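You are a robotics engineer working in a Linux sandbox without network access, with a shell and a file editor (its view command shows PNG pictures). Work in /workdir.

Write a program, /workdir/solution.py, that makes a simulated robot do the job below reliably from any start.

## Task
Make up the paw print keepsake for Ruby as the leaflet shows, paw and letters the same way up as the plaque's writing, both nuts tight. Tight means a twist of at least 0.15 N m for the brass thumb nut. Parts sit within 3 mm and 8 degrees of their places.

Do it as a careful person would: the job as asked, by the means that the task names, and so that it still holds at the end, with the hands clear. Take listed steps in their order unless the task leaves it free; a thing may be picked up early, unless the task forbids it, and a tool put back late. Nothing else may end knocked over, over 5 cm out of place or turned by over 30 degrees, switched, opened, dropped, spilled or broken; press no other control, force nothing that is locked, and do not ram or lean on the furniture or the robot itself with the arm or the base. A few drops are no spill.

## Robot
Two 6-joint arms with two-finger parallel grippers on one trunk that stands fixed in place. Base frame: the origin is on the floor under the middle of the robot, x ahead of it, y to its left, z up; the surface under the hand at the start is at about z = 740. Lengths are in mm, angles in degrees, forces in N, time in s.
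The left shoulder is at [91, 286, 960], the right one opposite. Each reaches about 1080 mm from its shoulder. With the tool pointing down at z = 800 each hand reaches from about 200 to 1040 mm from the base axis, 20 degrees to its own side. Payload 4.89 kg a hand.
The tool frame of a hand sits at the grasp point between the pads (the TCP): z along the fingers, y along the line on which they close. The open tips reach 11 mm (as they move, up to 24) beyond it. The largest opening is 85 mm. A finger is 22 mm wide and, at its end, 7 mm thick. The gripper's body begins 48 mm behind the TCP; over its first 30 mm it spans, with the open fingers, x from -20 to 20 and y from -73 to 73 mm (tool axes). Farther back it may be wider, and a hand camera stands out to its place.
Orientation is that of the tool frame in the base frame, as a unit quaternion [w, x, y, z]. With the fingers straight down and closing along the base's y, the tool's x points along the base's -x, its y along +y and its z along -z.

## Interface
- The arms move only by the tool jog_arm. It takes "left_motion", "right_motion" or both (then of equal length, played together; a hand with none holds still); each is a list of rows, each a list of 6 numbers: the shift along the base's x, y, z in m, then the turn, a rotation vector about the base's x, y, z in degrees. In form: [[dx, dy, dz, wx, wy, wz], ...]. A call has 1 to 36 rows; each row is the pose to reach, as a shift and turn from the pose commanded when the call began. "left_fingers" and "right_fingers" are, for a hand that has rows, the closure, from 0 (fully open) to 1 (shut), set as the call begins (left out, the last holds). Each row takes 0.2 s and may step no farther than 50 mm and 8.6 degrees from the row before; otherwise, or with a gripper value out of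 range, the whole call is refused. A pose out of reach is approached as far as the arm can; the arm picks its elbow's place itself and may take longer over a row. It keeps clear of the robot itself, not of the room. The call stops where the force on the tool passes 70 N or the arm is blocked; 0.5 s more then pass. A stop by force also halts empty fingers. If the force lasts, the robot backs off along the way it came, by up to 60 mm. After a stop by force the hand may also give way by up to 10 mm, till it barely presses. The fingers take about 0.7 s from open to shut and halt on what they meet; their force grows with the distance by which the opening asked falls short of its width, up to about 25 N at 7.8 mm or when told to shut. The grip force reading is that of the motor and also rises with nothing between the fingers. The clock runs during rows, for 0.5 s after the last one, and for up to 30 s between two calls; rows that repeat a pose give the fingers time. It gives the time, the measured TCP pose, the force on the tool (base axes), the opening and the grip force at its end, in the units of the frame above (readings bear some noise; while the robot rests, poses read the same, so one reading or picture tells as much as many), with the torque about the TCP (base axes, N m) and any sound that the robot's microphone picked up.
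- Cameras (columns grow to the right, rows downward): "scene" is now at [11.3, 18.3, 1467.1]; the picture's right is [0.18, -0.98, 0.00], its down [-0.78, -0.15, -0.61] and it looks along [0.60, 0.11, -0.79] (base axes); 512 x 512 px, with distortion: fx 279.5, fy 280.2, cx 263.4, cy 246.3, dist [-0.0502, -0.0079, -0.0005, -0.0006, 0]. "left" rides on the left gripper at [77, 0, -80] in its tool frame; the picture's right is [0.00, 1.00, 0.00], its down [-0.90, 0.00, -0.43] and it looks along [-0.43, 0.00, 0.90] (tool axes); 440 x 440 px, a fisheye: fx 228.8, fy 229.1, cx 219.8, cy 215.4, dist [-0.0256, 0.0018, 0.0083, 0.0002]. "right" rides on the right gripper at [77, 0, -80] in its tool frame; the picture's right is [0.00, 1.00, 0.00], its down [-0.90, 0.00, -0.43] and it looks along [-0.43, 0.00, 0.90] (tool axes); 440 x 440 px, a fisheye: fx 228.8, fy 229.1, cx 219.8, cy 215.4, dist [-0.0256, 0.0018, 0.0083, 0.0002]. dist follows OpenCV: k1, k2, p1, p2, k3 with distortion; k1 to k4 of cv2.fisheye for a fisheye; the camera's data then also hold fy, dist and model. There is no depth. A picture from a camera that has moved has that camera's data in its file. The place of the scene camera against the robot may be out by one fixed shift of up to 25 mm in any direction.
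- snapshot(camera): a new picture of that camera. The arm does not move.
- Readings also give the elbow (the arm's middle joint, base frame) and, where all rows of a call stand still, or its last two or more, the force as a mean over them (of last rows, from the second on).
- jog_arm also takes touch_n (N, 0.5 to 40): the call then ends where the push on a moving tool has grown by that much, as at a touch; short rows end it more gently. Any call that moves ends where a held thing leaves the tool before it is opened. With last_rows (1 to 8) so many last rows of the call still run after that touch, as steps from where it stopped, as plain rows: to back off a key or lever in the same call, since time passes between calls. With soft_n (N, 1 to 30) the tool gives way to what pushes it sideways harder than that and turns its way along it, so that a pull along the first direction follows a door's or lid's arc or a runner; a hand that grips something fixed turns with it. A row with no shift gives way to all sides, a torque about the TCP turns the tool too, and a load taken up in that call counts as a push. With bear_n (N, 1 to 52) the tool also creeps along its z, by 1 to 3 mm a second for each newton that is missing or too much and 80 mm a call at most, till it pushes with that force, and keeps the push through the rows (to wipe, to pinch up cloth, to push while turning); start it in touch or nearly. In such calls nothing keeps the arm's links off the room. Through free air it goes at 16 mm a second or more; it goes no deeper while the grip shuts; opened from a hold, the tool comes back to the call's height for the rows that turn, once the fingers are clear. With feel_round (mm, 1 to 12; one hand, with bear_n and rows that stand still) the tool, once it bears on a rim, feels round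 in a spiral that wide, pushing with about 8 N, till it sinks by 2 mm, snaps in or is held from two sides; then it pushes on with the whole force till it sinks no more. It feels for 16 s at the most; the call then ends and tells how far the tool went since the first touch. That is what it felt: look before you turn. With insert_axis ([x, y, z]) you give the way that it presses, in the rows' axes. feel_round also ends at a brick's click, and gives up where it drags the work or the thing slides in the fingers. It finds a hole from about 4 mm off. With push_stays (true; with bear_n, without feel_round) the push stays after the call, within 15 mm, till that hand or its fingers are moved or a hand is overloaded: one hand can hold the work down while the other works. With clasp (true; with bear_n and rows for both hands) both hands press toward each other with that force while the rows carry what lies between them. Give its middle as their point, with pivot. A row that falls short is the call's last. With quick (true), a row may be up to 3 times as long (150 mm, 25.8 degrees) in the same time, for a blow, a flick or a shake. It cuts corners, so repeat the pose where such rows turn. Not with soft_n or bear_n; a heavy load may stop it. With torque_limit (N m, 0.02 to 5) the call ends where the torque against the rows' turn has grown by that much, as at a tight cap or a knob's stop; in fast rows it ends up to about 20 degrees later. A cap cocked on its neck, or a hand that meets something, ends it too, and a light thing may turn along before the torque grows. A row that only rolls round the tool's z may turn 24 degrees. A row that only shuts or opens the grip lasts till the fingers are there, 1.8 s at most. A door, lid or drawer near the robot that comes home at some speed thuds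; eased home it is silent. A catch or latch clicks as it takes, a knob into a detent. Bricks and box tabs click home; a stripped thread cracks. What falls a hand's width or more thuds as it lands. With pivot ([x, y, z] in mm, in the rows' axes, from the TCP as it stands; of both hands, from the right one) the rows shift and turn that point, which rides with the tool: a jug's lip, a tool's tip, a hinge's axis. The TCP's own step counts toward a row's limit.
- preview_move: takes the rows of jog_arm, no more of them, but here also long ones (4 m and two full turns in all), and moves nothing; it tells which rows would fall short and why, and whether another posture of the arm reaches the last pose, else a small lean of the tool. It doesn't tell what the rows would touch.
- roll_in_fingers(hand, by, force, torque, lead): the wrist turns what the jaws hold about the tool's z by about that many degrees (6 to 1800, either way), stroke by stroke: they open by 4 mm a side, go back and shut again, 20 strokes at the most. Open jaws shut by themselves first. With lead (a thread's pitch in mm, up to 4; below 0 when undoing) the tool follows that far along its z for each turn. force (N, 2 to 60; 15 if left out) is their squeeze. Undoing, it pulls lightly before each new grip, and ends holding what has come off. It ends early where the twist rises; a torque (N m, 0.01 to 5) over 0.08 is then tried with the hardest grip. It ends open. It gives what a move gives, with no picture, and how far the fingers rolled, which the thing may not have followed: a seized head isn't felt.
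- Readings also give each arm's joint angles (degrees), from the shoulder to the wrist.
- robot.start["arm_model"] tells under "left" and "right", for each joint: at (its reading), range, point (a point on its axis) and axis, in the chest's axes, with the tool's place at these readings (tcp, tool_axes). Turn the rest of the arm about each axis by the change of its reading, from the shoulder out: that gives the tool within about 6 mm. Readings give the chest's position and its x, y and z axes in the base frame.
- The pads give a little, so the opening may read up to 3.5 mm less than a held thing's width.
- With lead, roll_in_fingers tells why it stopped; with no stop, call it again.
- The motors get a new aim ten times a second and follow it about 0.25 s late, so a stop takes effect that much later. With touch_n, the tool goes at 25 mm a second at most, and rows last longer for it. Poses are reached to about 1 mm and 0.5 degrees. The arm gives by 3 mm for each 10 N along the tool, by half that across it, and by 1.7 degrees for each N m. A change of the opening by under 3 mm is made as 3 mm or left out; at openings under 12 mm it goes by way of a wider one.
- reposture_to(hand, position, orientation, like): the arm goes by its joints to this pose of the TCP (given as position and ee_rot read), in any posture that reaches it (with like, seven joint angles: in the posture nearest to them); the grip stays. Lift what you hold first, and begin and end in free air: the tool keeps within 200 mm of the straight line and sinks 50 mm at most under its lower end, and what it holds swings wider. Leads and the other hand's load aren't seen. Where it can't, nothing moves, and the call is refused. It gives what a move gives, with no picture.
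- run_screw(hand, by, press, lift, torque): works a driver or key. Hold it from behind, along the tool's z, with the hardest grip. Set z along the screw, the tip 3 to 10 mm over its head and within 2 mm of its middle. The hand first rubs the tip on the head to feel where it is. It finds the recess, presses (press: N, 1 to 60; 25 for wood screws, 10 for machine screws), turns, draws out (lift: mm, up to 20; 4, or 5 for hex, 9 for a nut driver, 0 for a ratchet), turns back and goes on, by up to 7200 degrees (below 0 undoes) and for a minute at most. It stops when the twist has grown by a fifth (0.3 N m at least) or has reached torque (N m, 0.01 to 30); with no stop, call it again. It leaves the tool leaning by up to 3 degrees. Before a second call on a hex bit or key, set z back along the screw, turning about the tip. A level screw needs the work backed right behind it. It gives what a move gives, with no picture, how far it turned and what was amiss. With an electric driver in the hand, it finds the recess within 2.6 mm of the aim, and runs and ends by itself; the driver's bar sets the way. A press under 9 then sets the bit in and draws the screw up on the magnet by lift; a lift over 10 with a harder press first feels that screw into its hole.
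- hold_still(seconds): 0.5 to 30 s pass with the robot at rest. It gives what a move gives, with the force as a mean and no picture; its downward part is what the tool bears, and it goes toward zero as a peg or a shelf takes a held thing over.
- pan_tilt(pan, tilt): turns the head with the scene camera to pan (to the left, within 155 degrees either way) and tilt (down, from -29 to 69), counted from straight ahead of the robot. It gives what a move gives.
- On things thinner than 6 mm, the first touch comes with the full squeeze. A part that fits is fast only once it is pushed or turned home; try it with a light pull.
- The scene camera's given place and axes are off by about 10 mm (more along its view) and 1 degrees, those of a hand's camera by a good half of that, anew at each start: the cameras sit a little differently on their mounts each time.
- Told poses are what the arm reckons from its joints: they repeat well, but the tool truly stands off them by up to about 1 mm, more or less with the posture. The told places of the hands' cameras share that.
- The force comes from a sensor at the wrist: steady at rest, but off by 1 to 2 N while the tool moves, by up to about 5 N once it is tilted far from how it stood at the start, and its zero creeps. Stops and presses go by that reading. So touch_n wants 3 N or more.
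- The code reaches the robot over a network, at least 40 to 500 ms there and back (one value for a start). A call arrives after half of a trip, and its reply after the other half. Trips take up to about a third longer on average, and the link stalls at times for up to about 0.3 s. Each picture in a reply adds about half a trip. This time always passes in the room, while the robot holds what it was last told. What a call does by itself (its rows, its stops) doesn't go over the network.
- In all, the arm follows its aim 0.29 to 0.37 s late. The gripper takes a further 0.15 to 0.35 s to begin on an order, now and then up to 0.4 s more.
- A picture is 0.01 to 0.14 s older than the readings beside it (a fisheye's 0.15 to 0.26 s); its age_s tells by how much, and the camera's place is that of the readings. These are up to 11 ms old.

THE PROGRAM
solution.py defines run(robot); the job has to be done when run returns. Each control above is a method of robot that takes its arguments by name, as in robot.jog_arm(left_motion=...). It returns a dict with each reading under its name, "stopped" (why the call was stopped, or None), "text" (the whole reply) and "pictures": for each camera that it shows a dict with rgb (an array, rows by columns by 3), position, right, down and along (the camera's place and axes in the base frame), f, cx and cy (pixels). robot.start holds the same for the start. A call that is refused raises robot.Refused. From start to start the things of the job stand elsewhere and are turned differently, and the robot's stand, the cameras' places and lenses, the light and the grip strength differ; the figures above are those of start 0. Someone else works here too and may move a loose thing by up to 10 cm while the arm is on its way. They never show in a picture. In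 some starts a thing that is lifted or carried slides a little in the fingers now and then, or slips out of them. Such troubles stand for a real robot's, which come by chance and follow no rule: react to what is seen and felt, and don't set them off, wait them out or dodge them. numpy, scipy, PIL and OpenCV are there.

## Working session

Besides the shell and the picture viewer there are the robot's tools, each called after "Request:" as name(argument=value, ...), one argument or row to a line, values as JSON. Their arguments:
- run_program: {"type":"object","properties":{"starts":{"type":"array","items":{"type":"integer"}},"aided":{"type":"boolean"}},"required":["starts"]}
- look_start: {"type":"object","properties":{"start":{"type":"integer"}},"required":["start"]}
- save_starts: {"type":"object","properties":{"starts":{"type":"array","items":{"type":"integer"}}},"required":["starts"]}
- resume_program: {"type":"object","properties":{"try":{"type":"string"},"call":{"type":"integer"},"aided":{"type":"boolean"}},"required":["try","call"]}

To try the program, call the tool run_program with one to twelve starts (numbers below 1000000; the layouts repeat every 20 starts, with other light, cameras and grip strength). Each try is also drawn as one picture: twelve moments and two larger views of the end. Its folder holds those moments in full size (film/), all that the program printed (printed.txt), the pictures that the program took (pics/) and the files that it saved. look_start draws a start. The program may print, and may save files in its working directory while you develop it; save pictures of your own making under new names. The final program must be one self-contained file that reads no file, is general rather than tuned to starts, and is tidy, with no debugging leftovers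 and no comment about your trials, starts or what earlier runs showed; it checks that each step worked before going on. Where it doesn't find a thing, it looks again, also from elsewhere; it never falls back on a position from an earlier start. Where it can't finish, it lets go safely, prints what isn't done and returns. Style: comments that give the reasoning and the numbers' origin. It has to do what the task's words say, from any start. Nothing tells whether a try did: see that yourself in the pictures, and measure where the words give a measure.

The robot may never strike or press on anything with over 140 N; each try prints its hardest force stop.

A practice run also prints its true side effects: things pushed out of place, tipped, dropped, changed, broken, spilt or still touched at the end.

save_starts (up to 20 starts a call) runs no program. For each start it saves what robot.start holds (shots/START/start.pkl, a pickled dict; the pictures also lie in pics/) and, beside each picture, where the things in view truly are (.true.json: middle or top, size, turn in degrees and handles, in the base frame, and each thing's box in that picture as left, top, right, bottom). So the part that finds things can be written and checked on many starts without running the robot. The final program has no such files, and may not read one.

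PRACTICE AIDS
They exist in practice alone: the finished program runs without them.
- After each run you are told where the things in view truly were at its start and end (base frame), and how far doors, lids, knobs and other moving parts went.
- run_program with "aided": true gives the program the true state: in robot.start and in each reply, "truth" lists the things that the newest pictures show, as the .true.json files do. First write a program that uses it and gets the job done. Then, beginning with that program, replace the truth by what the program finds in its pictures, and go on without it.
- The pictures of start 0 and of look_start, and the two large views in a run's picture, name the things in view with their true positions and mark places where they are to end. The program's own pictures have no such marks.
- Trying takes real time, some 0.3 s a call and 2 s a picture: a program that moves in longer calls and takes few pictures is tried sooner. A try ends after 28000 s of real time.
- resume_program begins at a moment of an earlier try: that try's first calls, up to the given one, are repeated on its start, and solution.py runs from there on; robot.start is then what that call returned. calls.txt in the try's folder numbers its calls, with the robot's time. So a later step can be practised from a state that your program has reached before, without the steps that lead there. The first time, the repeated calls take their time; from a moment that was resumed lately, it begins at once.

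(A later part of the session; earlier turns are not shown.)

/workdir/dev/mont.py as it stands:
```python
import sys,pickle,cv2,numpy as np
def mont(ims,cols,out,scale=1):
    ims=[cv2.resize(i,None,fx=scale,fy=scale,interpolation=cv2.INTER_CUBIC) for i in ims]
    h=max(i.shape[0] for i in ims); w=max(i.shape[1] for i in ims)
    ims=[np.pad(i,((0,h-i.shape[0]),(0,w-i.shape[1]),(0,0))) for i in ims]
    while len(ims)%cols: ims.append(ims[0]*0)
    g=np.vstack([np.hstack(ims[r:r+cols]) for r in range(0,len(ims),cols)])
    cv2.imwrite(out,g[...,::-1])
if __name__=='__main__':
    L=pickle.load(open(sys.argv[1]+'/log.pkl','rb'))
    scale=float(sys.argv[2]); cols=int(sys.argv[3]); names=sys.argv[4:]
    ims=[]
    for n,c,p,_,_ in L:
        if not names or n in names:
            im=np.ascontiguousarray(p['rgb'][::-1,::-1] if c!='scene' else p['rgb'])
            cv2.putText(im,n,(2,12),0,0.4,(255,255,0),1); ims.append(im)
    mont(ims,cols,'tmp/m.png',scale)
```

```bash
cd /workdir; ls; ls src dev runs; wc -l src/*.py dev/*.py; cat dev/build.sh; cat dev/hooks.py; cat dev/lib.py; cat dev/pics.py
```

```text
dev
pics
runs
shots
solution.py
src
start0
tmp
dev:
base.py
build.sh
cam.py
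e1.py
e10.py
e11.py
e12.py
e13.py
e14.py
e2.py
e3.py
e4.py
e5.py
e6.py
e7.py
e8.py
e9.py
hooks.py
lib.py
mont.py
pics.py
t1.py
t10.py
t11.py
t12.py
t13.py
t14.py
t15.py
t16.py
t17.py
t18.py
t19.py
t2.py
t20.py
t21.py
t22.py
t23.py
t24.py
t3.py
t4.py
t5.py
t6.py
t7.py
t8.py
t9.py

runs:
002_start0
003_start1
004_start13
005_start1
006_start1
007_start1
008_start1
009_start1
010_start1
011_start1
012_start1
013_start0
013_start11
013_start12
013_start13
013_start15
013_start16
013_start18
013_start19
013_start3
013_start5
013_start7
013_start8
014_start1
014_start23
014_start47
014_start71
015_start21
015_start43
016_start21
017_start21

src:
10_geometry.py
20_view.py
30_plaque.py
40_parts.py
50_hand.py
60_job.py
    72 src/10_geometry.py
   236 src/20_view.py
   120 src/30_plaque.py
   221 src/40_parts.py
   133 src/50_hand.py
   354 src/60_job.py
    34 dev/base.py
    26 dev/cam.py
    16 dev/e1.py
    21 dev/e10.py
    24 dev/e11.py
    31 dev/e12.py
    14 dev/e13.py
     9 dev/e14.py
    24 dev/e2.py
    24 dev/e3.py
    36 dev/e4.py
    77 dev/e5.py
    10 dev/e6.py
    13 dev/e7.py
    20 dev/e8.py
    14 dev/e9.py
    38 dev/hooks.py
    31 dev/lib.py
    17 dev/mont.py
     4 dev/pics.py
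     9 dev/t1.py
    12 dev/t10.py
     7 dev/t11.py
    14 dev/t12.py
    13 dev/t13.py
    22 dev/t14.py
     6 dev/t15.py
     9 dev/t16.py
    17 dev/t17.py
     8 dev/t18.py
     9 dev/t19.py
    60 dev/t2.py
    24 dev/t20.py
    10 dev/t21.py
    11 dev/t22.py
    19 dev/t23.py
     6 dev/t24.py
    30 dev/t3.py
    18 dev/t4.py
    11 dev/t5.py
    13 dev/t6.py
    10 dev/t7.py
    43 dev/t8.py
    15 dev/t9.py
  2015 total
#!/bin/bash
cd /workdir
if [ "$1" = final ]; then cat src/*.py | grep -v '# dev$' > solution.py; else cat src/*.py dev/hooks.py "$@" > solution.py; fi
python3 -c "import ast;ast.parse(open('solution.py').read())"


import pickle, time, sys, traceback
np.set_printoptions(precision=2, suppress=True, linewidth=200)
LOG = []
STATE = {'t': 0, 'job': None}
def dbg(*a):
    print(f"[{STATE['t']:.0f} #{len(LOG)-1}]", *[round(float(x), 2) if isinstance(x, (float, np.floating)) else x for x in a])
class Spy:
    def __init__(self, robot): self.robot = robot; self.start = robot.start; self.last = None; self.n = 0
    def __getattr__(self, name):
        f = getattr(self.robot, name)
        def call(**kw):
            r = f(**kw); self.last = r; self.n += 1
            if r.get('t') is not None: STATE['t'] = r['t']
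            if name != 'preview_move':
                s = r.get('stopped')
                if s and 'changed by as much' not in s and 'rose to the torque' not in s: dbg('STOP', name, s[:200])
                extra = [l for l in r['text'].split('\n') if 'sound' in l.lower() or 'thud' in l or 'click' in l]
                if extra: dbg('SOUND', extra)
            return r
        return call
_look = Hand.look
def look(self):
    v = _look(self); j = STATE['job']
    LOG.append(dict(name=sys._getframe(1).f_code.co_name, pic={k: x for k, x in v.lens.items() if k != 'rgb'}, gap=v.gap, mount=self.mount.copy(),
                    lift=self.lift, side=self.side, t=STATE['t'], call=self.robot.n, truth=self.robot.last.get('truth'),
                    plaque=None if j is None or j.plaque is None else j.plaque.copy(), done=[] if j is None else [(p.key, x) for p, x in j.done]))
    return v
Hand.look = look
_init = Job.__init__
def init(self, robot):
    _init(self, robot); STATE['job'] = self
Job.__init__ = init
_run = run
def run(robot):
    try: _run(Spy(robot))
    finally: pickle.dump(LOG, open('log.pkl', 'wb'))
import glob, pickle, json, os, sys
def dbg(*a): pass
for f in sorted(glob.glob('/workdir/src/*.py')): exec(compile(open(f).read(), f, 'exec'))
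from mont import mont
np.set_printoptions(precision=2, suppress=True, linewidth=200)
def u8(a): return np.ascontiguousarray(np.clip(a,0,255).astype(np.uint8))
def log(run):
    d=glob.glob(f'/workdir/runs/{run}' if '_' in run else f'/workdir/runs/{run}*')[0]
    L=pickle.load(open(d+'/log.pkl','rb'))
    if L and 'rgb' not in L[0]['pic']:
        fs=sorted([f for f in glob.glob(d+'/pics/*.png') if f.endswith(('left.png','right.png')) and not os.path.basename(f).startswith('000')],key=lambda f:int(os.path.basename(f).split('_')[0]))
        for e,f in zip(L,fs[-len(L):]): e['file']=f
    return L
def V(e):
    if 'rgb' not in e['pic']: e['pic']['rgb']=cv2.imread(e['file'])[...,::-1].copy()
    return View(e['pic'],e['mount'],e['gap'],e.get('lift',0))
def label(im,t):
    im=u8(im); cv2.putText(im,str(t),(2,12),0,0.45,(255,255,0),1); return im
def overlay(v,shape,at,scale=2,reach=1.5,box=None):
    im=u8(cv2.resize(v.rgb,None,fx=scale,fy=scale,interpolation=cv2.INTER_CUBIC))
    for e in shape(to_own(at,v.eye)):
        e=e.only(v.sees(to_base(at,e.points)))
        if not len(e.points): continue
        for p in v.project(to_base(at,e.points)): cv2.circle(im,tuple(int(x) for x in (p+.5)*scale),1,(255,0,0),-1)
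        t=trace(v,at,e,reach); m=np.abs(misses(v,at,t))<0.8
        for p in t[1][m]: cv2.circle(im,tuple(int(x) for x in (p+.5)*scale),1,(0,255,0),-1)
    if box:
        c=(v.project(at[:3])*scale).astype(int); b=box*scale
        im=np.pad(im,((b,b),(b,b),(0,0)))[c[1]:c[1]+2*b,c[0]:c[0]+2*b]
    return u8(im[::-1,::-1])
def T(e,name): return [t for t in (e['truth'] or []) if name in t['name']]
from lib import *
L=log(sys.argv[1]); scale=float(sys.argv[2]); cols=int(sys.argv[3])
idx=[j for a in sys.argv[4:] for j in (range(int(a.split('-')[0]),int(a.split('-')[1])+1) if '-' in a else [int(a)])]
mont([label(V(L[i]).rgb[::-1,::-1],f"{i} {L[i]['name']}") for i in idx],cols,'tmp/m.png',scale)
```

```bash
cd /workdir; cat src/10_geometry.py src/20_view.py
```

```text
import cv2
import numpy as np
from scipy import ndimage
from scipy.optimize import least_squares
from scipy.spatial.transform import Rotation


# ---------------------------------------------------------------------------
# Poses. A pose is [x, y, z, yaw, lean, roll] in mm and degrees. A thing's own
# frame has its origin in the middle of its top face, x along its writing and z
# up. A hand's own frame has its origin at the TCP, x the way its camera looks
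# and z up along the wrist; lean swings the fingertips toward that x.
# ---------------------------------------------------------------------------

FLIP = np.diag([-1.0, 1.0, -1.0])  # between the tool's axes and a hand's own


def pose(x, y, z, yaw=0.0, lean=0.0, roll=0.0):
    return np.array([x, y, z, yaw, lean, roll], float)


def axes(p):
    return Rotation.from_euler("ZYX", [p[3], -p[4], p[5]], degrees=True).as_matrix()


def pose_from(position, matrix):
    yaw, pitch, roll = Rotation.from_matrix(matrix).as_euler("ZYX", degrees=True)
    return pose(*position, yaw, -pitch, roll)


def to_base(p, points):
    return p[:3] + np.asarray(points, float) @ axes(p).T


def to_own(p, points):
    return (np.asarray(points, float) - p[:3]) @ axes(p)


def compose(a, b):
    return pose_from(to_base(a, b[:3]), axes(a) @ axes(b))


def inverse(p):
    return pose_from(to_own(p, np.zeros(3)), axes(p).T)


def raised(p, dz):
    return p + pose(0, 0, dz)


def wrap(angle, period=360.0):
    return (angle + period / 2) % period - period / 2


def apart(a, b):
    """Level distance between two places."""
    return float(np.hypot(a[0] - b[0], a[1] - b[1]))


def unit(v):
    return v / np.maximum(np.linalg.norm(v, axis=-1, keepdims=True), 1e-9)


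def tip_reach(gap):
    """How far the fingertips stand beyond the TCP. They swing on 57 mm links:
    11 mm when open and 24 mm when shut, as the robot's data say."""
    return np.sqrt(57.0 ** 2 - (gap / 2 - 6) ** 2) - 32.4


class Trouble(Exception):
    """A step did not work out; the text says which."""


# ---------------------------------------------------------------------------
# Pictures
# ---------------------------------------------------------------------------

# A hand camera's nominal place and axes (right, down, along) in the hand's frame.
CAMERA_AT = np.array([-77.0, 0.0, 80.0])
CAMERA_AXES = FLIP @ Rotation.from_euler("ZX", [90, -25.5], degrees=True).as_matrix()


class View:
    """A picture with its lens. For a hand's camera, `mount` is how it truly sits
    against its told place (mm and degrees, in its own axes), `gap` is the hand's
    opening and `lift` is what the arm's told heights lack."""

    def __init__(self, picture, mount=None, gap=None, lift=0.0):
        self.lens, self.gap = picture, gap
        self.rgb = picture["rgb"].astype(np.float32)
        u, _, vt = np.linalg.svd(np.column_stack([picture[k] for k in ("right", "down", "along")]))
        self.told_axes, self.told_eye = u @ vt, np.add(picture["position"], [0, 0, lift])
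        hand_axes = self.told_axes @ CAMERA_AXES.T
        self.hand = pose_from(self.told_eye - hand_axes @ CAMERA_AT, hand_axes)
        self.set_mount(np.zeros(6) if mount is None else mount)

    def set_mount(self, mount):
        self.eye = self.told_eye + self.told_axes @ mount[:3]
        self.axes = self.told_axes @ Rotation.from_rotvec(mount[3:], degrees=True).as_matrix()

    def project(self, points):
        """Pixels of points in the base frame, by OpenCV's two lens models."""
        x, y, z = np.moveaxis((np.asarray(points, float) - self.eye) @ self.axes, -1, 0)
        k = self.lens["dist"]
        if self.lens["model"] == "fisheye":
            r = np.hypot(x, y) + 1e-9
            t = np.minimum(np.arctan2(r, z), 1.5)
            gain = t * np.polyval([k[3], k[2], k[1], k[0], 1], t * t) / r
            u, v = gain * x, gain * y
        else:
            x, y = (np.clip(c / np.maximum(z, 1e-6), -1.3, 1.3) for c in (x, y))
            r2 = x * x + y * y
            gain = np.polyval([k[4], k[1], k[0], 1], r2)
            u = x * gain + 2 * k[2] * x * y + k[3] * (r2 + 2 * x * x)
            v = y * gain + 2 * k[3] * x * y + k[2] * (r2 + 2 * y * y)
        return np.stack([self.lens["f"] * u + self.lens["cx"], self.lens["fy"] * v + self.lens["cy"]], -1)

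    def sample(self, pixels):
        pixels = pixels.astype(np.float32)
        return np.maximum(cv2.remap(self.rgb, pixels[..., 0], pixels[..., 1], cv2.INTER_CUBIC), 1)

    def sees(self, points):
        """Which points lie in the picture and clear of the camera's own gripper."""
        pixels = self.project(points)
        size = np.array(self.rgb.shape[1::-1])
        seen = np.all((pixels > 4) & (pixels < size - 5), axis=-1)
        if self.gap is None:
            return seen
        seen &= np.linalg.norm(pixels - size / 2, axis=-1) < 250  # the fisheye's lit circle
        eye, ends = to_own(self.hand, self.eye), to_own(self.hand, points)
        # Follow each ray through the slab that the 22 mm wide fingers take up.
        for x in (-12.0, 0.0, 12.0):
            share = (x - eye[0]) / np.maximum(ends[..., 0] - eye[0], 1e-6)
            y = np.abs(eye[1] + share * (ends[..., 1] - eye[1])) - self.gap / 2
            z = eye[2] + share * (ends[..., 2] - eye[2]) + tip_reach(self.gap)
            pad = (z > -1.5) & (y > -1) & (y < 10 + 0.35 * z)
            links = (z > 33) & (y > -10) & (y < 65) | (z > 58) & (y < 65)
            seen &= ~((share < 1) & (pad | links))
        return seen


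class Plan:
    """A picture redrawn as seen from straight above, true at the height of `at`."""

    def __init__(self, view, at, half, cell):
        self.at, self.cell = at, cell
        self.x, self.y = np.meshgrid(*(np.arange(-round(h / cell), round(h / cell) + 1) * cell for h in half))
        points = to_base(at, np.stack([self.x, self.y, 0 * self.x], -1))
        self.rgb, self.seen = view.sample(view.project(points)), view.sees(points)

    def place(self, column, row):
        return to_base(self.at, [self.x[0, 0] + column * self.cell, self.y[0, 0] + row * self.cell, 0])

    def patches(self, mask, least, most):
        """The patches of `mask` with an area (mm^2) in that range, each as a mask."""
        mask = cv2.morphologyEx((mask & self.seen).astype(np.uint8), cv2.MORPH_OPEN, np.ones((3, 3)))
        _, labels, stats, _ = cv2.connectedComponentsWithStats(mask)
        return [labels == i for i, s in enumerate(stats) if i and least < s[4] * self.cell ** 2 < most]

    def middle(self, patch):
        return self.place(*np.argwhere(patch).mean(0)[::-1])

    def total(self, image, mask):
        """At each place, the sum of the seen part of `image` under `mask` laid there."""
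        return cv2.filter2D(np.float32(image * self.seen), -1, np.float32(mask), borderType=cv2.BORDER_CONSTANT)

    def mean(self, image, mask):
        """The same as a mean; not a number where under a third of the mask is seen."""
        count = self.total(1, mask)
        return self.total(image, mask) / np.where(count > mask.sum() / 3, count, np.nan)

    def best(self, radius, score):
        """The pose, good but for half a turn, at which a long thing scores best, and that
        score. `score` gets masks' coordinates along and across the thing, in mm."""
        reach = round(radius / self.cell)
        y, x = np.mgrid[-reach:reach + 1, -reach:reach + 1] * self.cell
        best = (None, 0.0)
        for yaw in range(0, 180, 3):
            c, s = np.cos(np.radians(yaw)), np.sin(np.radians(yaw))
            scores = np.nan_to_num(score(c * x + s * y, c * y - s * x))
            row, column = np.unravel_index(scores.argmax(), scores.shape)
            if scores[row, column] > best[1]:
                best = (pose(*self.place(column, row), self.at[3] + yaw), scores[row, column])
        return best

    def against_table(self):
        """Brightness as a share of the table's, and tint() less the table's. The
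        table is the largest bright thing about."""
        grey, colour = light(self.rgb), tint(self.rgb)
        bright = self.seen & (grey >= np.percentile(grey[self.seen], 70))
        return grey / np.median(grey[bright]), colour - np.median(colour[bright], 0)


def light(rgb):
    return rgb.mean(-1)


def tint(rgb):
    """Logs of red over green and of green over blue: about (0, 0) on a tray,
    (0.08, 0.17) on the table and (0.28, 0.43) on oak, give or take 0.05 of cast."""
    return np.log((rgb[..., :2] + 4) / (rgb[..., 1:] + 4))


# ---------------------------------------------------------------------------
# Fitting a thing's known edges to a picture
# ---------------------------------------------------------------------------

class Edges:
    """Points along edges in a thing's frame, with level normals, and a `signal`
    of the colours that falls by `least` a pixel or more along the normal. Colours
    are averaged over `smear` pixels to either side along the edge, against grain."""

    def __init__(self, points, normals, signal, least, smear=1):
        self.points, self.normals, self.signal, self.least, self.smear = points, normals, signal, least, smear

    def only(self, keep):
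        return Edges(self.points[keep], self.normals[keep], self.signal, self.least, self.smear)

    def moved(self, by):
        return Edges(to_base(by, self.points), self.normals @ axes(by).T, self.signal, self.least, self.smear)


def ring(radius, z=0.0, x=0.0, count=48):
    angle = np.arange(count) * 2 * np.pi / count
    normals = np.column_stack([np.cos(angle), np.sin(angle), 0 * angle])
    return radius * normals + [x, 0, z], normals


def polygon(corners, step, trim=0.0, z=0.0):
    """Points and outward normals along a polygon given counter-clockwise."""
    corners = np.asarray(corners, float)
    points, normals = [], []
    for a, b in zip(corners, np.roll(corners, -1, 0)):
        length, along = np.linalg.norm(b - a), unit(b - a)
        count = max(1, round((length - 2 * trim) / step))
        for s in trim + (np.arange(count) + 0.5) / count * (length - 2 * trim):
            points.append([*(a + s * along), z])
            normals.append([along[1], -along[0], 0])
    return np.array(points), np.array(normals)


def rectangle(half_x, half_y, step, trim, z=0.0, x=0.0):
    corners = [(x - half_x, -half_y), (x + half_x, -half_y), (x + half_x, half_y), (x - half_x, half_y)]
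    return polygon(corners, step, trim, z)


def facing(eye, points, normals):
    """Tangent of the angle at which an upright wall under each point shows to the
    eye; below 0 the wall is turned away and the point lies on the skyline."""
    rays = eye - points
    return (rays * normals).sum(-1) / np.maximum(rays[..., 2], 1)


def trace(view, at, edges, reach):
    """Look up to `reach` pixels across each edge point for the steepest fall of
    its signal. Gives the points found, their pixels and the normals there."""
    points = to_base(at, edges.points)
    pixels = view.project(points)
    along = unit(view.project(to_base(at, edges.points + 0.1 * np.cross([0, 0, 1], edges.normals))) - pixels)
    across = np.column_stack([-along[:, 1], along[:, 0]])
    across *= np.sign(((view.project(to_base(at, edges.points + 0.1 * edges.normals)) - pixels) * across).sum(1))[:, None]
    steps = np.arange(-reach - 2, reach + 2.01, 0.25)
    line = pixels[:, None] + steps[:, None] * across[:, None]
    colours = np.mean([view.sample(line + 0.8 * i * along[:, None]) for i in range(-edges.smear, edges.smear + 1)], 0)
    fall = -4 * ndimage.gaussian_filter1d(edges.signal(colours), 2, axis=1, order=1)[:, 7:-7]
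    best = fall[:, 1:-1].argmax(1) + 1
    before, peak, after = (fall[np.arange(len(best)), best + i] for i in (-1, 0, 1))
    offset = steps[7:-7][best] + 0.125 * np.clip((before - after) / np.minimum(before - 2 * peak + after, -1e-9), -1, 1)
    found = (peak > edges.least) & (peak >= np.maximum(before, after))
    return edges.points[found], (pixels + offset[:, None] * across)[found], across[found]


def trace_all(view, at, shape, reach):
    """Trace the visible part of `shape`, a function of the eye's place in the
    thing's frame. Also tells how many points were looked for."""
    groups = [e.only(view.sees(to_base(at, e.points))) for e in shape(to_own(at, view.eye))]
    traced = [trace(view, at, e, reach) for e in groups if len(e.points)]
    empty = (np.zeros((0, 3)), np.zeros((0, 2)), np.zeros((0, 2)))
    return [np.concatenate(c) for c in zip(empty, *traced)], sum(len(e.points) for e in groups)


def misses(view, at, traced):
    points, pixels, normals = traced
    return ((view.project(to_base(at, points)) - pixels) * normals).sum(1)


def fit(views, shape, at, free=(0, 1, 3), reaches=(4, 2, 1.5)):
    """Move the pose `at` in its `free` figures till the shape lies on the pictures'
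    edges. Gives the pose and, of the worst picture, the share of edge points that
    lie within 0.8 pixels."""
    at, free = at.copy(), list(free)
    for reach in reaches:
        traces = [trace_all(view, at, shape, reach) for view in views]
        if min(len(traced[0]) for traced, _ in traces) < 6:
            return at, 0.0

        def errors(values):
            at[free] = values
            return np.concatenate([misses(view, at, traced) for view, (traced, _) in zip(views, traces)])

        if free:
            at[free] = least_squares(errors, at[free], loss="cauchy", f_scale=max(0.4, reach / 4)).x
    return at, worst_share(views, at, traces)


def worst_share(views, at, traces):
    return min(np.sum(np.abs(misses(view, at, traced)) < 0.8) / max(sought, 1)
               for view, (traced, sought) in zip(views, traces))
```

```bash
cd /workdir; cat src/30_plaque.py
```

```text
# ---------------------------------------------------------------------------
# The plaque. Sizes are in mm, measured in calibrated hand-camera pictures.
# ---------------------------------------------------------------------------

TABLE_Z = 740.0
PLAQUE_HALF, PLAQUE_Z = (135.0, 48.0), TABLE_Z + 20
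POCKET_DEPTH, ROUND_RADIUS, SQUARE_HALF = 7.0, 28.6, 12.55  # 0.6 mm of play a side
POCKET_X = {"paw": -66.0, "R": -12.0, "U": 19.0, "B": 50.0, "Y": 81.0}
STUD_X, STUD_HEIGHT = (-114.5, 114.5), 33.0


def shade(rgb):
    """Brightness against that at the start of each line."""
    return light(rgb) / light(rgb[:, :4]).mean(1, keepdims=True)


def oakness(rgb):
    """Linear in the colours, so that blur does not shift the edge: 0 on the table."""
    return (rgb[..., 0] - 1.3 * rgb[..., 2]) / light(rgb).mean(1, keepdims=True)


def plaque_outline(eye):
    """The plaque's skyline. Its edge is rounded by 1.5 mm, which draws a slanted skyline inward."""
    points, normals = rectangle(*PLAQUE_HALF, 4, 7)
    slope = facing(eye, points, normals)
    inset = 1.5 * (1 - np.hypot(1, slope) - slope)
    return [Edges(points - inset[:, None] * normals, normals, oakness, 0.03).only(slope < 0)]


def pocket_rim(eye, key):
    points, normals = (ring(ROUND_RADIUS, x=POCKET_X[key]) if key == "paw"
                       else rectangle(SQUARE_HALF, SQUARE_HALF, 2.7, 3, x=POCKET_X[key]))
    slope = facing(eye, points, -normals)
    # A wall seen edge-on is a hairline whose two sides run together.
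    return Edges(points, -normals, shade, 0.04).only((slope > 0.25) | (slope < -0.05))


def plaque_shape(seated, held=()):
    """The plaque's skyline, its empty pockets and the prints of what is in the others,
    less what the parts hide. Parts come as pairs with their poses in the plaque's frame."""
    filled = [(part, at) for part, at in seated if part.key in POCKET_X]

    def shape(eye):
        groups = plaque_outline(eye)
        groups += [pocket_rim(eye, key) for key in POCKET_X if all(part.key != key for part, _ in filled)]
        for part, at in filled:
            groups += [edges.moved(at) for edges in part.shape(to_own(at, eye))]
        for part, at in [*seated, *held]:
            groups = [edges.only(~part.hides(to_own(at, eye), to_own(at, edges.points))) for edges in groups]
        return groups
    return shape


def calibrate(views, at, shape):
    """How a hand camera truly sits, from views of the plaque at several turns of
    the wrist. Gives the mount, the plaque's pose and the worst view's share of
    edge points within 0.8 pixels."""
    # The told place is good to about 5 mm and 0.5 degrees; the table to about 1 mm.
    spread = np.array([10, 10, 20, 1, 1, 1])
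    values = np.r_[np.zeros(6), at[:4]]

    def errors(values, traces):
        for view in views:
            view.set_mount(values[:6])
        return [misses(view, pose(*values[6:]), traced) for view, (traced, _) in zip(views, traces)]

    def total(values, traces):
        return np.concatenate(errors(values, traces) + [values[:6] / spread, [values[8] - at[2]]])

    for reach in (16, 10, 5, 3, 1.5, 1.5):
        errors(values, [])
        traces = [trace_all(view, pose(*values[6:]), plaque_outline if reach > 3 else shape, reach) for view in views]
        values = least_squares(total, values, args=(traces,), loss="soft_l1", f_scale=0.4).x
    errors(values, [])
    return values[:6], pose(*values[6:]), worst_share(views, pose(*values[6:]), traces)


def spot_plaque(view, around, half):
    """The plaque's rough pose, or None. Oak is warmer than the table, by about 0.45,
    and brighter than the floor."""
    plan = Plan(view, pose(*around[:2], PLAQUE_Z), half, 4)
    grey, colour = plan.against_table()
    oak = (colour.sum(-1) > 0.2) & (colour[..., 1] > 0.08) & (grey > 0.3)

    def score(along, across):
        # Parts and pane may hide the middle, so only the ledges beside them must be oak.
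        inside = (np.abs(along) < PLAQUE_HALF[0]) & (np.abs(across) < PLAQUE_HALF[1])
        return (plan.total(oak, inside) - plan.total(~oak, inside & (np.abs(across) > 34))) / inside.sum()

    at, share = plan.best(145, score)
    return at if share > 0.15 else None


def way_up(view, at):
    """`at` or its half turn, whichever has the writing on the ledge below the
    letters (x from -20 to 89, y from -42 to -33); None if that doesn't show."""
    poses, ink = [at, at + pose(0, 0, 0, 180)], []
    for candidate in poses:
        plan = Plan(view, compose(candidate, pose(34.5, -37.5, 0)), (54, 3), 0.5)
        if plan.seen.mean() < 0.3:
            return None
        # The letters' strokes run across the ledge, the wood's grain along it.
        profile = np.log(light(plan.rgb)).mean(0)
        ink.append(np.mean(np.abs(profile - ndimage.gaussian_filter1d(profile, 8))[plan.seen.all(0)]))
    return poses[int(np.argmax(ink))] if max(ink) > 2 * min(ink) else None


def spot_trays(view):
    """The trays in a head-camera picture, the left one first, each as points all
    over it; and points all over the bare table."""
    plan = Plan(view, pose(750, 0, TABLE_Z), (450, 750), 4)  # all that the hands can reach
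    grey, colour = plan.against_table()
    table = plan.seen & (np.abs(colour).max(-1) < 0.07) & (grey > 0.55)
    # A tray is about half as bright as the table and has none of its warmth.
    tray = (grey > 0.25) & (grey < 0.8) & (colour.sum(-1) < -0.12) & (colour[..., 0] > -0.35)
    points = to_base(plan.at, np.dstack([plan.x, plan.y, 0 * plan.x]))
    trays = [points[patch] for patch in plan.patches(ndimage.binary_fill_holes(tray), 40000, 100000)]
    return sorted(trays, key=lambda t: -t[:, 1].mean()), points[table]
```

```bash
cd /workdir; cat src/40_parts.py
```

```text
# ---------------------------------------------------------------------------
# The parts. Sizes and prints are in mm, measured like the plaque's.
# ---------------------------------------------------------------------------

TRAY_FLOOR = 4.0  # above the table


def drawn(outlines, half, cell):
    """A print as a picture: 1 on the ink. Outlines within others are holes."""
    size = 2 * round(half / cell) + 1
    canvas = np.zeros((size * 5, size * 5), np.uint8)
    cv2.fillPoly(canvas, [np.round(np.array(o) * 5 / cell + size * 2.5 - 0.5).astype(np.int32) for o in outlines], 255)
    return cv2.GaussianBlur(cv2.resize(canvas, (size, size), interpolation=cv2.INTER_AREA) / np.float32(255), (0, 0), 1)


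def match_prints(view, places, pattern, cell, slack):
    """Shift (by up to `slack` mm) and turn a print's picture till it fits best round
    each of the places. Gives the poses where it correlates by 0.7 or more."""
    half = len(pattern) // 2 * cell + slack
    size, found = 2 * round(half / cell) + 1, []
    for place in places:
        grey, best = light(Plan(view, pose(*place), (1.42 * half,) * 2, cell).rgb), (0.7, [])
        for yaw in range(0, 360, 6):
            turn = cv2.getRotationMatrix2D((len(grey) // 2,) * 2, yaw, 1)
            turn[:, 2] -= len(grey) // 2 - size // 2
            scores = cv2.matchTemplate(cv2.warpAffine(grey, turn, (size, size)), pattern, cv2.TM_CCOEFF_NORMED)
            _, score, _, spot = cv2.minMaxLoc(scores)
            if score > best[0]:
                best = (score, [compose(pose(*place, yaw), pose(*(np.array(spot) - len(scores) // 2) * cell, 0))])
        found += best[1]
    return found


def skyline(eye, points, normals, height, *how):
    """An upright body's edge against what lies behind it: its top where the wall
    is turned away from the eye, its foot where the wall shows."""
    shows = facing(eye, points, normals) > 0
    return Edges(points - np.outer(shows, [0, 0, height]), normals, *how)


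class Part:
    """What all parts share. A kind of part gives its `shape` for fit() and its
    `guesses` in a plan; the figures below are those of a part that goes in a pocket."""

    norm = 2  # of its footprint: 2 for a disc, infinity for a square
    symmetry = 360.0  # the turn after which it looks the same; 0 if it is round
    entry, rest = 0.0, -POCKET_DEPTH  # its foot above the plaque: meeting its seat, and seated
    grip_x, grip_z = 0.0, 9.0  # the fingertips: behind its middle, and above its foot
    guides = (-12.0, 12.0)  # the places along its x that have to meet the seat
    cell, sure = 1.0, 0.6  # a plan's mm a pixel; the share of edges that a true fit passes

    @property
    def free(self):
        return (0, 1, 3) if self.symmetry else (0, 1)

    def hides(self, eye, points):
        """Which points its body hides from the eye, all in its own frame. 2 mm are added for blur."""
        hidden = np.zeros(len(points), bool)
        for z in np.linspace(-self.height, 0, 6):
            crossing = points + (eye - points) * ((z - points[:, 2]) / (eye[2] - points[:, 2]))[:, None]
            hidden |= np.linalg.norm(crossing[:, :2], self.norm, axis=1) < self.width / 2 + 2
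        return hidden & (points[:, 2] < -3)

    def sightings(self, view, around, half, floor):
        """Poses of such parts lying at the height `floor`, the surest first."""
        plan = Plan(view, pose(*around[:2], floor + self.height), (half, half), self.cell)
        fits = [fit([view], self.shape, at, self.free, (6, 3, 1.5)) for at in self.guesses(view, plan)]
        return [at for at, share in sorted(fits, key=lambda f: -f[1]) if share > self.sure]


class Block(Part):
    """A letter block. Its print gives both its place and which way is up."""

    width, height, norm = 24.0, 19.5, np.inf
    # Limits of tint() on its paint, with room for a camera's colour cast.
    PAINT = {"R": ((0.65, -0.3), (2.5, 0.5)), "U": ((0.05, 0.75), (0.42, 3.0)),
             "B": ((-1.6, 0.25), (-0.3, 1.3)), "Y": ((-1.3, -1.2), (-0.15, -0.25))}
    # Outer edges run counter-clockwise, holes clockwise.
    LETTERS = {
        "R": [[(-7.8, -8.7), (-4.1, -8.7), (-4.1, -2.2), (0, -2.2), (4, -8.7), (8.1, -8.7), (3.8, -1.7),
               (6.5, 0.5), (7.3, 3), (7, 5.7), (5, 8), (2, 8.8), (-7.8, 8.8)],
              [(-4.1, 0.9), (-4.1, 5.7), (1.8, 5.7), (3.5, 4.4), (3.5, 2.3), (1.8, 1)]],
        "U": [[(-7.6, 8.6), (-7.6, -3), (-6.4, -6.2), (-3.6, -8), (-0.3, -8.4), (3.1, -7.9), (5.8, -6), (7, -3),
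               (7, 8.6), (3.7, 8.6), (3.6, -2.8), (2.3, -5), (-0.3, -5.8), (-2.9, -5.1), (-4.2, -2.8), (-4.3, 8.6)]],
        "B": [[(-7.8, -8.7), (2.2, -8.7), (5.4, -7.8), (7.5, -5.3), (7.5, -2.4), (6.3, -0.6), (4.4, 0.4),
               (6.2, 2.1), (6.6, 4.9), (5.2, 7.6), (1.6, 8.8), (-7.8, 8.8)],
              [(-4.1, 1.7), (-4.1, 5.9), (1.1, 5.9), (2.7, 4.7), (2.7, 3), (1.1, 1.8)],
              [(-4.1, -5.8), (-4.1, -1.1), (1.9, -1.2), (3.7, -2.6), (3.6, -4.5), (1.9, -5.7)]],
        "Y": [[(-2.2, -8.7), (1.6, -8.7), (1.6, -1.6), (7.8, 8.7), (3.8, 8.7), (-0.3, 1.7), (-4.4, 8.7),
               (-8.4, 8.7), (-2.2, -1.6)]]}

    def __init__(self, letter):
        self.key, self.name = letter, f"letter {letter}"
        ink = -1 if letter == "U" else 1  # the U is dark, the others are white
        self.pattern = ink * drawn(self.LETTERS[letter], 10.5, 0.5)
        points, normals = (np.concatenate(c) for c in zip(*(polygon(o, 1.2, 0.6) for o in self.LETTERS[letter])))
        self.print = Edges(points, normals, lambda rgb: ink * light(rgb) / light(rgb).mean(1, keepdims=True), 0.08)

    def shape(self, eye):
        return [self.print]

    def guesses(self, view, plan):
        low, high = self.PAINT[self.key]
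        colour = tint(cv2.GaussianBlur(plan.rgb, (0, 0), 0.8))
        patches = plan.patches(np.all((colour > low) & (colour < high), -1), 60, 2000)
        return match_prints(view, [plan.middle(p) for p in patches], self.pattern, 0.5, 16)


class Paw(Part):
    """The paw cast: a cream disc with five brown pads, the toes toward its +y."""

    key, name = "paw", "paw cast"
    width, height, guides = 56.0, 17.0, (0.0,)
    # Middle and half sizes of each pad; they are ovals with squarish shoulders.
    PADS = [(0, -7.8, 10.1, 8.4), (-14.25, 3.35, 3.9, 5), (14.25, 3.35, 3.9, 5), (-5.35, 12.1, 4, 5.3), (5.35, 12.1, 4, 5.3)]

    def __init__(self):
        oval = ring(1, count=20)[0][:, :2]
        oval /= (np.abs(oval) ** 2.4).sum(1, keepdims=True) ** (1 / 2.4)
        pads = [oval * (a, b) + (x, y) for x, y, a, b in self.PADS]
        self.pattern = -drawn(pads, 20, 0.8)
        self.pads = [np.concatenate(c) for c in zip(*(polygon(o[::-1], 3) for o in pads))]

    def shape(self, eye):
        rim, outward = ring(27.95, z=-1.5, count=90)  # the lower edge of its chamfer
        points, normals = self.pads
        # The pads are sunk, so only the near side of each has a clean edge.
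        return [Edges(rim, outward, shade, 0.04),
                Edges(points, normals, shade, 0.08).only(facing(eye, points, normals) < 0.05)]

    def guesses(self, view, plan):
        colour = tint(cv2.GaussianBlur(plan.rgb, (0, 0), 0.8))
        brown = (colour[..., 0] > 0.3) & (colour[..., 1] > 0.1) & (colour[..., 1] < 0.65)
        return match_prints(view, [plan.middle(p) for p in plan.patches(brown, 80, 450)], self.pattern, 0.8, 13)


class Spacer(Part):
    """A metal sleeve. Its top mirrors the room, from white to dark grey, but is
    always even and brighter than the bore."""

    key, name = "spacer", "spacer"
    width, height, symmetry, guides = 16.0, 16.0, 0.0, (0.0,)
    entry, rest, grip_z = STUD_HEIGHT, 0.0, 4.0

    def shape(self, eye):
        bore, outward = ring(3.3, count=24)
        return [Edges(bore, -outward, shade, 0.06),
                Edges(*ring(8.05, count=40), lambda rgb: -np.abs(shade(rgb) - 1), 0.03)]

    def guesses(self, view, plan):
        grey = np.log(light(plan.rgb) + 8)
        reach = round(8 / plan.cell)
        radius = np.hypot(*np.mgrid[-reach:reach + 1, -reach:reach + 1]) * plan.cell

        def mean(image, mask):
            return cv2.filter2D(image, -1, (mask / mask.sum()).astype(np.float32))

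        face = (radius > 4.4) & (radius < 6.9)
        level = mean(grey, face)
        uneven = np.sqrt(np.maximum(mean(grey ** 2, face) - level ** 2, 0))
        score = (level - mean(grey, radius < 2.3)) / (uneven + 0.05)
        score *= plan.seen & (np.abs(mean(tint(plan.rgb).sum(-1), face)) < 0.4)
        peaks = (score > 2.5) & (score == ndimage.maximum_filter(score, reach))
        return [pose(*plan.place(column, row)) for row, column in np.argwhere(peaks)]


def brassiness(rgb):
    """Lack of blue. Brass has next to none, even in its dark reflections."""
    return np.minimum((0.8 * rgb[..., 1] - rgb[..., 2]) / light(rgb).mean(1, keepdims=True), 0.3)


class Nut(Part):
    """A brass cap nut: twelve flats, 26 mm across, under a low dome. Its `height`
    and its frame's origin are those of the rim where the flats end."""

    key, name = "nut", "thumb nut"
    width, height, symmetry, guides = 26.0, 10.5, 0.0, (0.0,)
    entry, rest, grip_z = STUD_HEIGHT, STUD_HEIGHT - 3, 2.0  # its thread begins 3 mm in
    sure = 0.4

    def shape(self, eye):
        return [skyline(eye, *ring(13.5, count=60), self.height, brassiness, 0.06)]

    def guesses(self, view, plan):
        colour = tint(cv2.GaussianBlur(plan.rgb, (0, 0), 0.8))
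        brass = ndimage.binary_fill_holes((colour[..., 1] > 0.7) & (colour[..., 0] > 0.1) & (colour[..., 0] < 0.6))
        return [fit([view], self.shape, pose(*plan.middle(p)), self.free, (12,))[0]
                for p in plan.patches(brass, 250, 1200)]


def greenness(rgb):
    return (rgb[..., 1] - rgb[..., 0]) / light(rgb).mean(1, keepdims=True)


class Pane(Part):
    """The acrylic pane. It shows only by turning what is behind it greener."""

    key, name = "pane", "pane"
    width, height, symmetry, guides = 58.0, 8.0, 180.0, STUD_X
    entry, rest = STUD_HEIGHT, Spacer.height
    grip_x, grip_z = 30.0, -1.0  # the camera then looks straight down on one hole
    cell, sure = 3.0, 0.4

    def shape(self, eye):
        return [skyline(eye, *rectangle(128, 29, 3, 8), self.height, greenness, 0.012, 7)]


    def hides(self, eye, points):
        return np.zeros(len(points), bool)

    def guesses(self, view, plan):
        green = -tint(plan.rgb)[..., 0]

        def score(along, across):
            inside, *sides = [(np.abs(along) < 127) & (np.abs(across - y) < half) for y, half in ((0, 27), (-38, 5), (38, 5))]
            beside = np.maximum(*(plan.mean(green, side) for side in sides))
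            return (plan.total(green, inside) - beside * plan.total(1, inside)) / inside.sum()

        at, step = plan.best(135, score)
        return [fit([view], self.shape, at, self.free, (14,))[0]] if step > 0.03 else []
```

```bash
cd /workdir; cat src/50_hand.py
```

```text
# ---------------------------------------------------------------------------
# A hand
# ---------------------------------------------------------------------------

CLEAR_Z = 830.0  # a TCP this high passes over the studs (793) and the nuts on them


class Hand:
    """One arm with its gripper and camera. Its poses are in the frame of the
    camera's told places, so that what it sees and where it goes share one error."""

    def __init__(self, robot, side):
        self.robot, self.side, self.reply = robot, side, robot.start
        self.out = 1 if side == "left" else -1  # the sign of y on its own side
        self.yaw = -90.0 * self.out  # its working yaw keeps the camera off the other hand
        self.mount, self.lift = np.zeros(6), 0.0
        self.bias = np.zeros(3)  # the position reading less the place that the camera tells
        self.aim = self.look().hand  # the commanded pose, from which a call's rows count
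        self.dither = np.random.default_rng(0)

    def reading(self, name):
        return self.reply[f"{self.side}_{name}"]

    @property
    def gap(self):
        return self.reading("finger_gap")

    @property
    def pose(self):
        w, x, y, z = self.reading("ee_rot")
        at = pose_from(self.reading("position") - self.bias, Rotation.from_quat([x, y, z, w]).as_matrix() @ FLIP)
        at[3] = self.aim[3] + wrap(at[3] - self.aim[3])
        return at

    def look(self):
        view = View(self.robot.snapshot(camera=self.side)["pictures"][self.side], self.mount, self.gap, self.lift)
        self.bias = self.reading("position") - view.hand[:3]
        return view

    def add_lift(self, dz):
        """From now on, count this hand's heights as that much higher."""
        self.lift += dz
        self.bias[2] -= dz
        self.aim = raised(self.aim, dz)

    def motion(self, poses):
        turns = [Rotation.from_matrix(axes(p) @ axes(self.aim).T).as_rotvec(degrees=True) for p in poses]
        return {f"{self.side}_motion": [[float(v) for v in (*(p[:3] - self.aim[:3]) / 1000, *turn)]
                                        for p, turn in zip(poses, turns)]}

    def reaches(self, target):
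        poses = [self.aim + share * (target - self.aim) for share in (0.25, 0.5, 0.75, 1)]
        return "every row is in reach" in self.robot.preview_move(**self.motion(poses))["text"]

    def within_reach(self, target):
        """The pose, drawn in to where an upright tool reaches: 890 mm from the arm's first axis."""
        root = np.array([60.0, 420.0 * self.out])
        return pose(*(root + (target[:2] - root) * min(1, 890 / apart(target, root))), *target[2:])

    def play(self, poses, **options):
        """Run through poses, 0.2 s each. Gives why the call stopped, or None."""
        self.reply = self.robot.jog_arm(**self.motion(poses), **options)
        self.aim = poses[-1].copy()
        if self.reply["stopped"] or "bear_n" in options:
            self.aim = self.pose
        return self.reply["stopped"]

    def go(self, target, step=40.0, **options):
        """Move straight to a pose, by `step` mm or 7 degrees a row at the most, easing
        in and out. Yaw runs through 0, never round the back, where the wrist ends.
        Gives why it stopped short, or None."""
        start, way = self.aim, target - self.aim
        count = int(np.ceil(max(np.linalg.norm(way[:3]) / step, np.linalg.norm(way[3:]) / 7, 0.01)))
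        pace = np.ones(1) if count == 1 else np.r_[0.4, np.ones(count - 1), 0.6, 0.25]
        # The arm lags by 0.4 s and a picture by 0.3 s more: two rows at rest see to both.
        poses = [start + share * way for share in np.cumsum(pace) / pace.sum()] + [target] * 2
        for i in range(0, len(poses), 24):  # 24 rows stay under half a turn
            stopped = self.play(poses[i:i + 24], **options)
            if stopped:
                return stopped
        return None

    def move(self, target, step=40.0):
        """Go through free air."""
        stopped = self.go(target, step)
        if stopped:
            raise Trouble(f"the {self.side} hand was {stopped}")

    def rise(self, z):
        if self.aim[2] < z - 1:
            self.move(pose(*self.aim[:2], z, *self.aim[3:]), 15)

    def travel(self, target, clear=CLEAR_Z, step=40.0):
        """Go up to the height `clear`, across, and down to the target."""
        if apart(self.aim, target) > 10 or np.abs(self.aim - target)[3:].max() > 5:
            self.rise(clear)
            self.move(raised(target, max(clear - target[2], 0)), step)
        if np.abs(self.aim - target).max() > 0.01:
            self.move(target, 20)

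    def lower(self, z):
        """Feel straight down toward a height, and tell how far above it the hand ends. The
        force reading jumps by a few N on the way, so a touch counts once the hand gains no more."""
        target = pose(*self.aim[:2], z, *self.aim[3:])
        for _ in range(8):
            before = self.pose[2]
            if not self.go(target, 2.5, touch_n=5) or before - self.pose[2] < 0.7 or self.pose[2] < z + 1.5:
                break
        return self.pose[2] - z

    def settle(self, target, points):
        """Come to a pose so that `points` in the hand's frame stand as exactly as can be.
        The joints move in steps of about 1 mm at the tool, so the hand takes new runs at it,
        each with a slightly other lean, till one ends near enough."""
        self.move(target, 10)
        for run in range(12):
            if np.linalg.norm((to_base(self.pose, points) - to_base(target, points))[:, :2], axis=1).max() < 0.25 + 0.03 * run:
                break
            self.aim = self.aim + 0.3 * (self.pose - self.aim)  # the true command drifts from ours
            trial = target + pose(0, 0, 0, *self.dither.uniform(-0.2, 0.2, 3))
            self.play([raised(trial, 2), trial, trial])

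    def set_gap(self, gap):
        """Open or shut the fingers; 0 grips what lies between them."""
        self.play([self.aim] * 3, **{f"{self.side}_fingers": float(np.clip(1 - gap / 85, 0, 1))})

    def screw(self, by, torque):
        """Turn a nut clockwise along its thread (M6: 1 mm a turn). Tells whether the twist rose to `torque`."""
        self.reply = self.robot.roll_in_fingers(hand=self.side, by=by, force=15, torque=torque, lead=1.0)
        self.aim = self.pose
        return "rose to the torque" in (self.reply["stopped"] or "")
```

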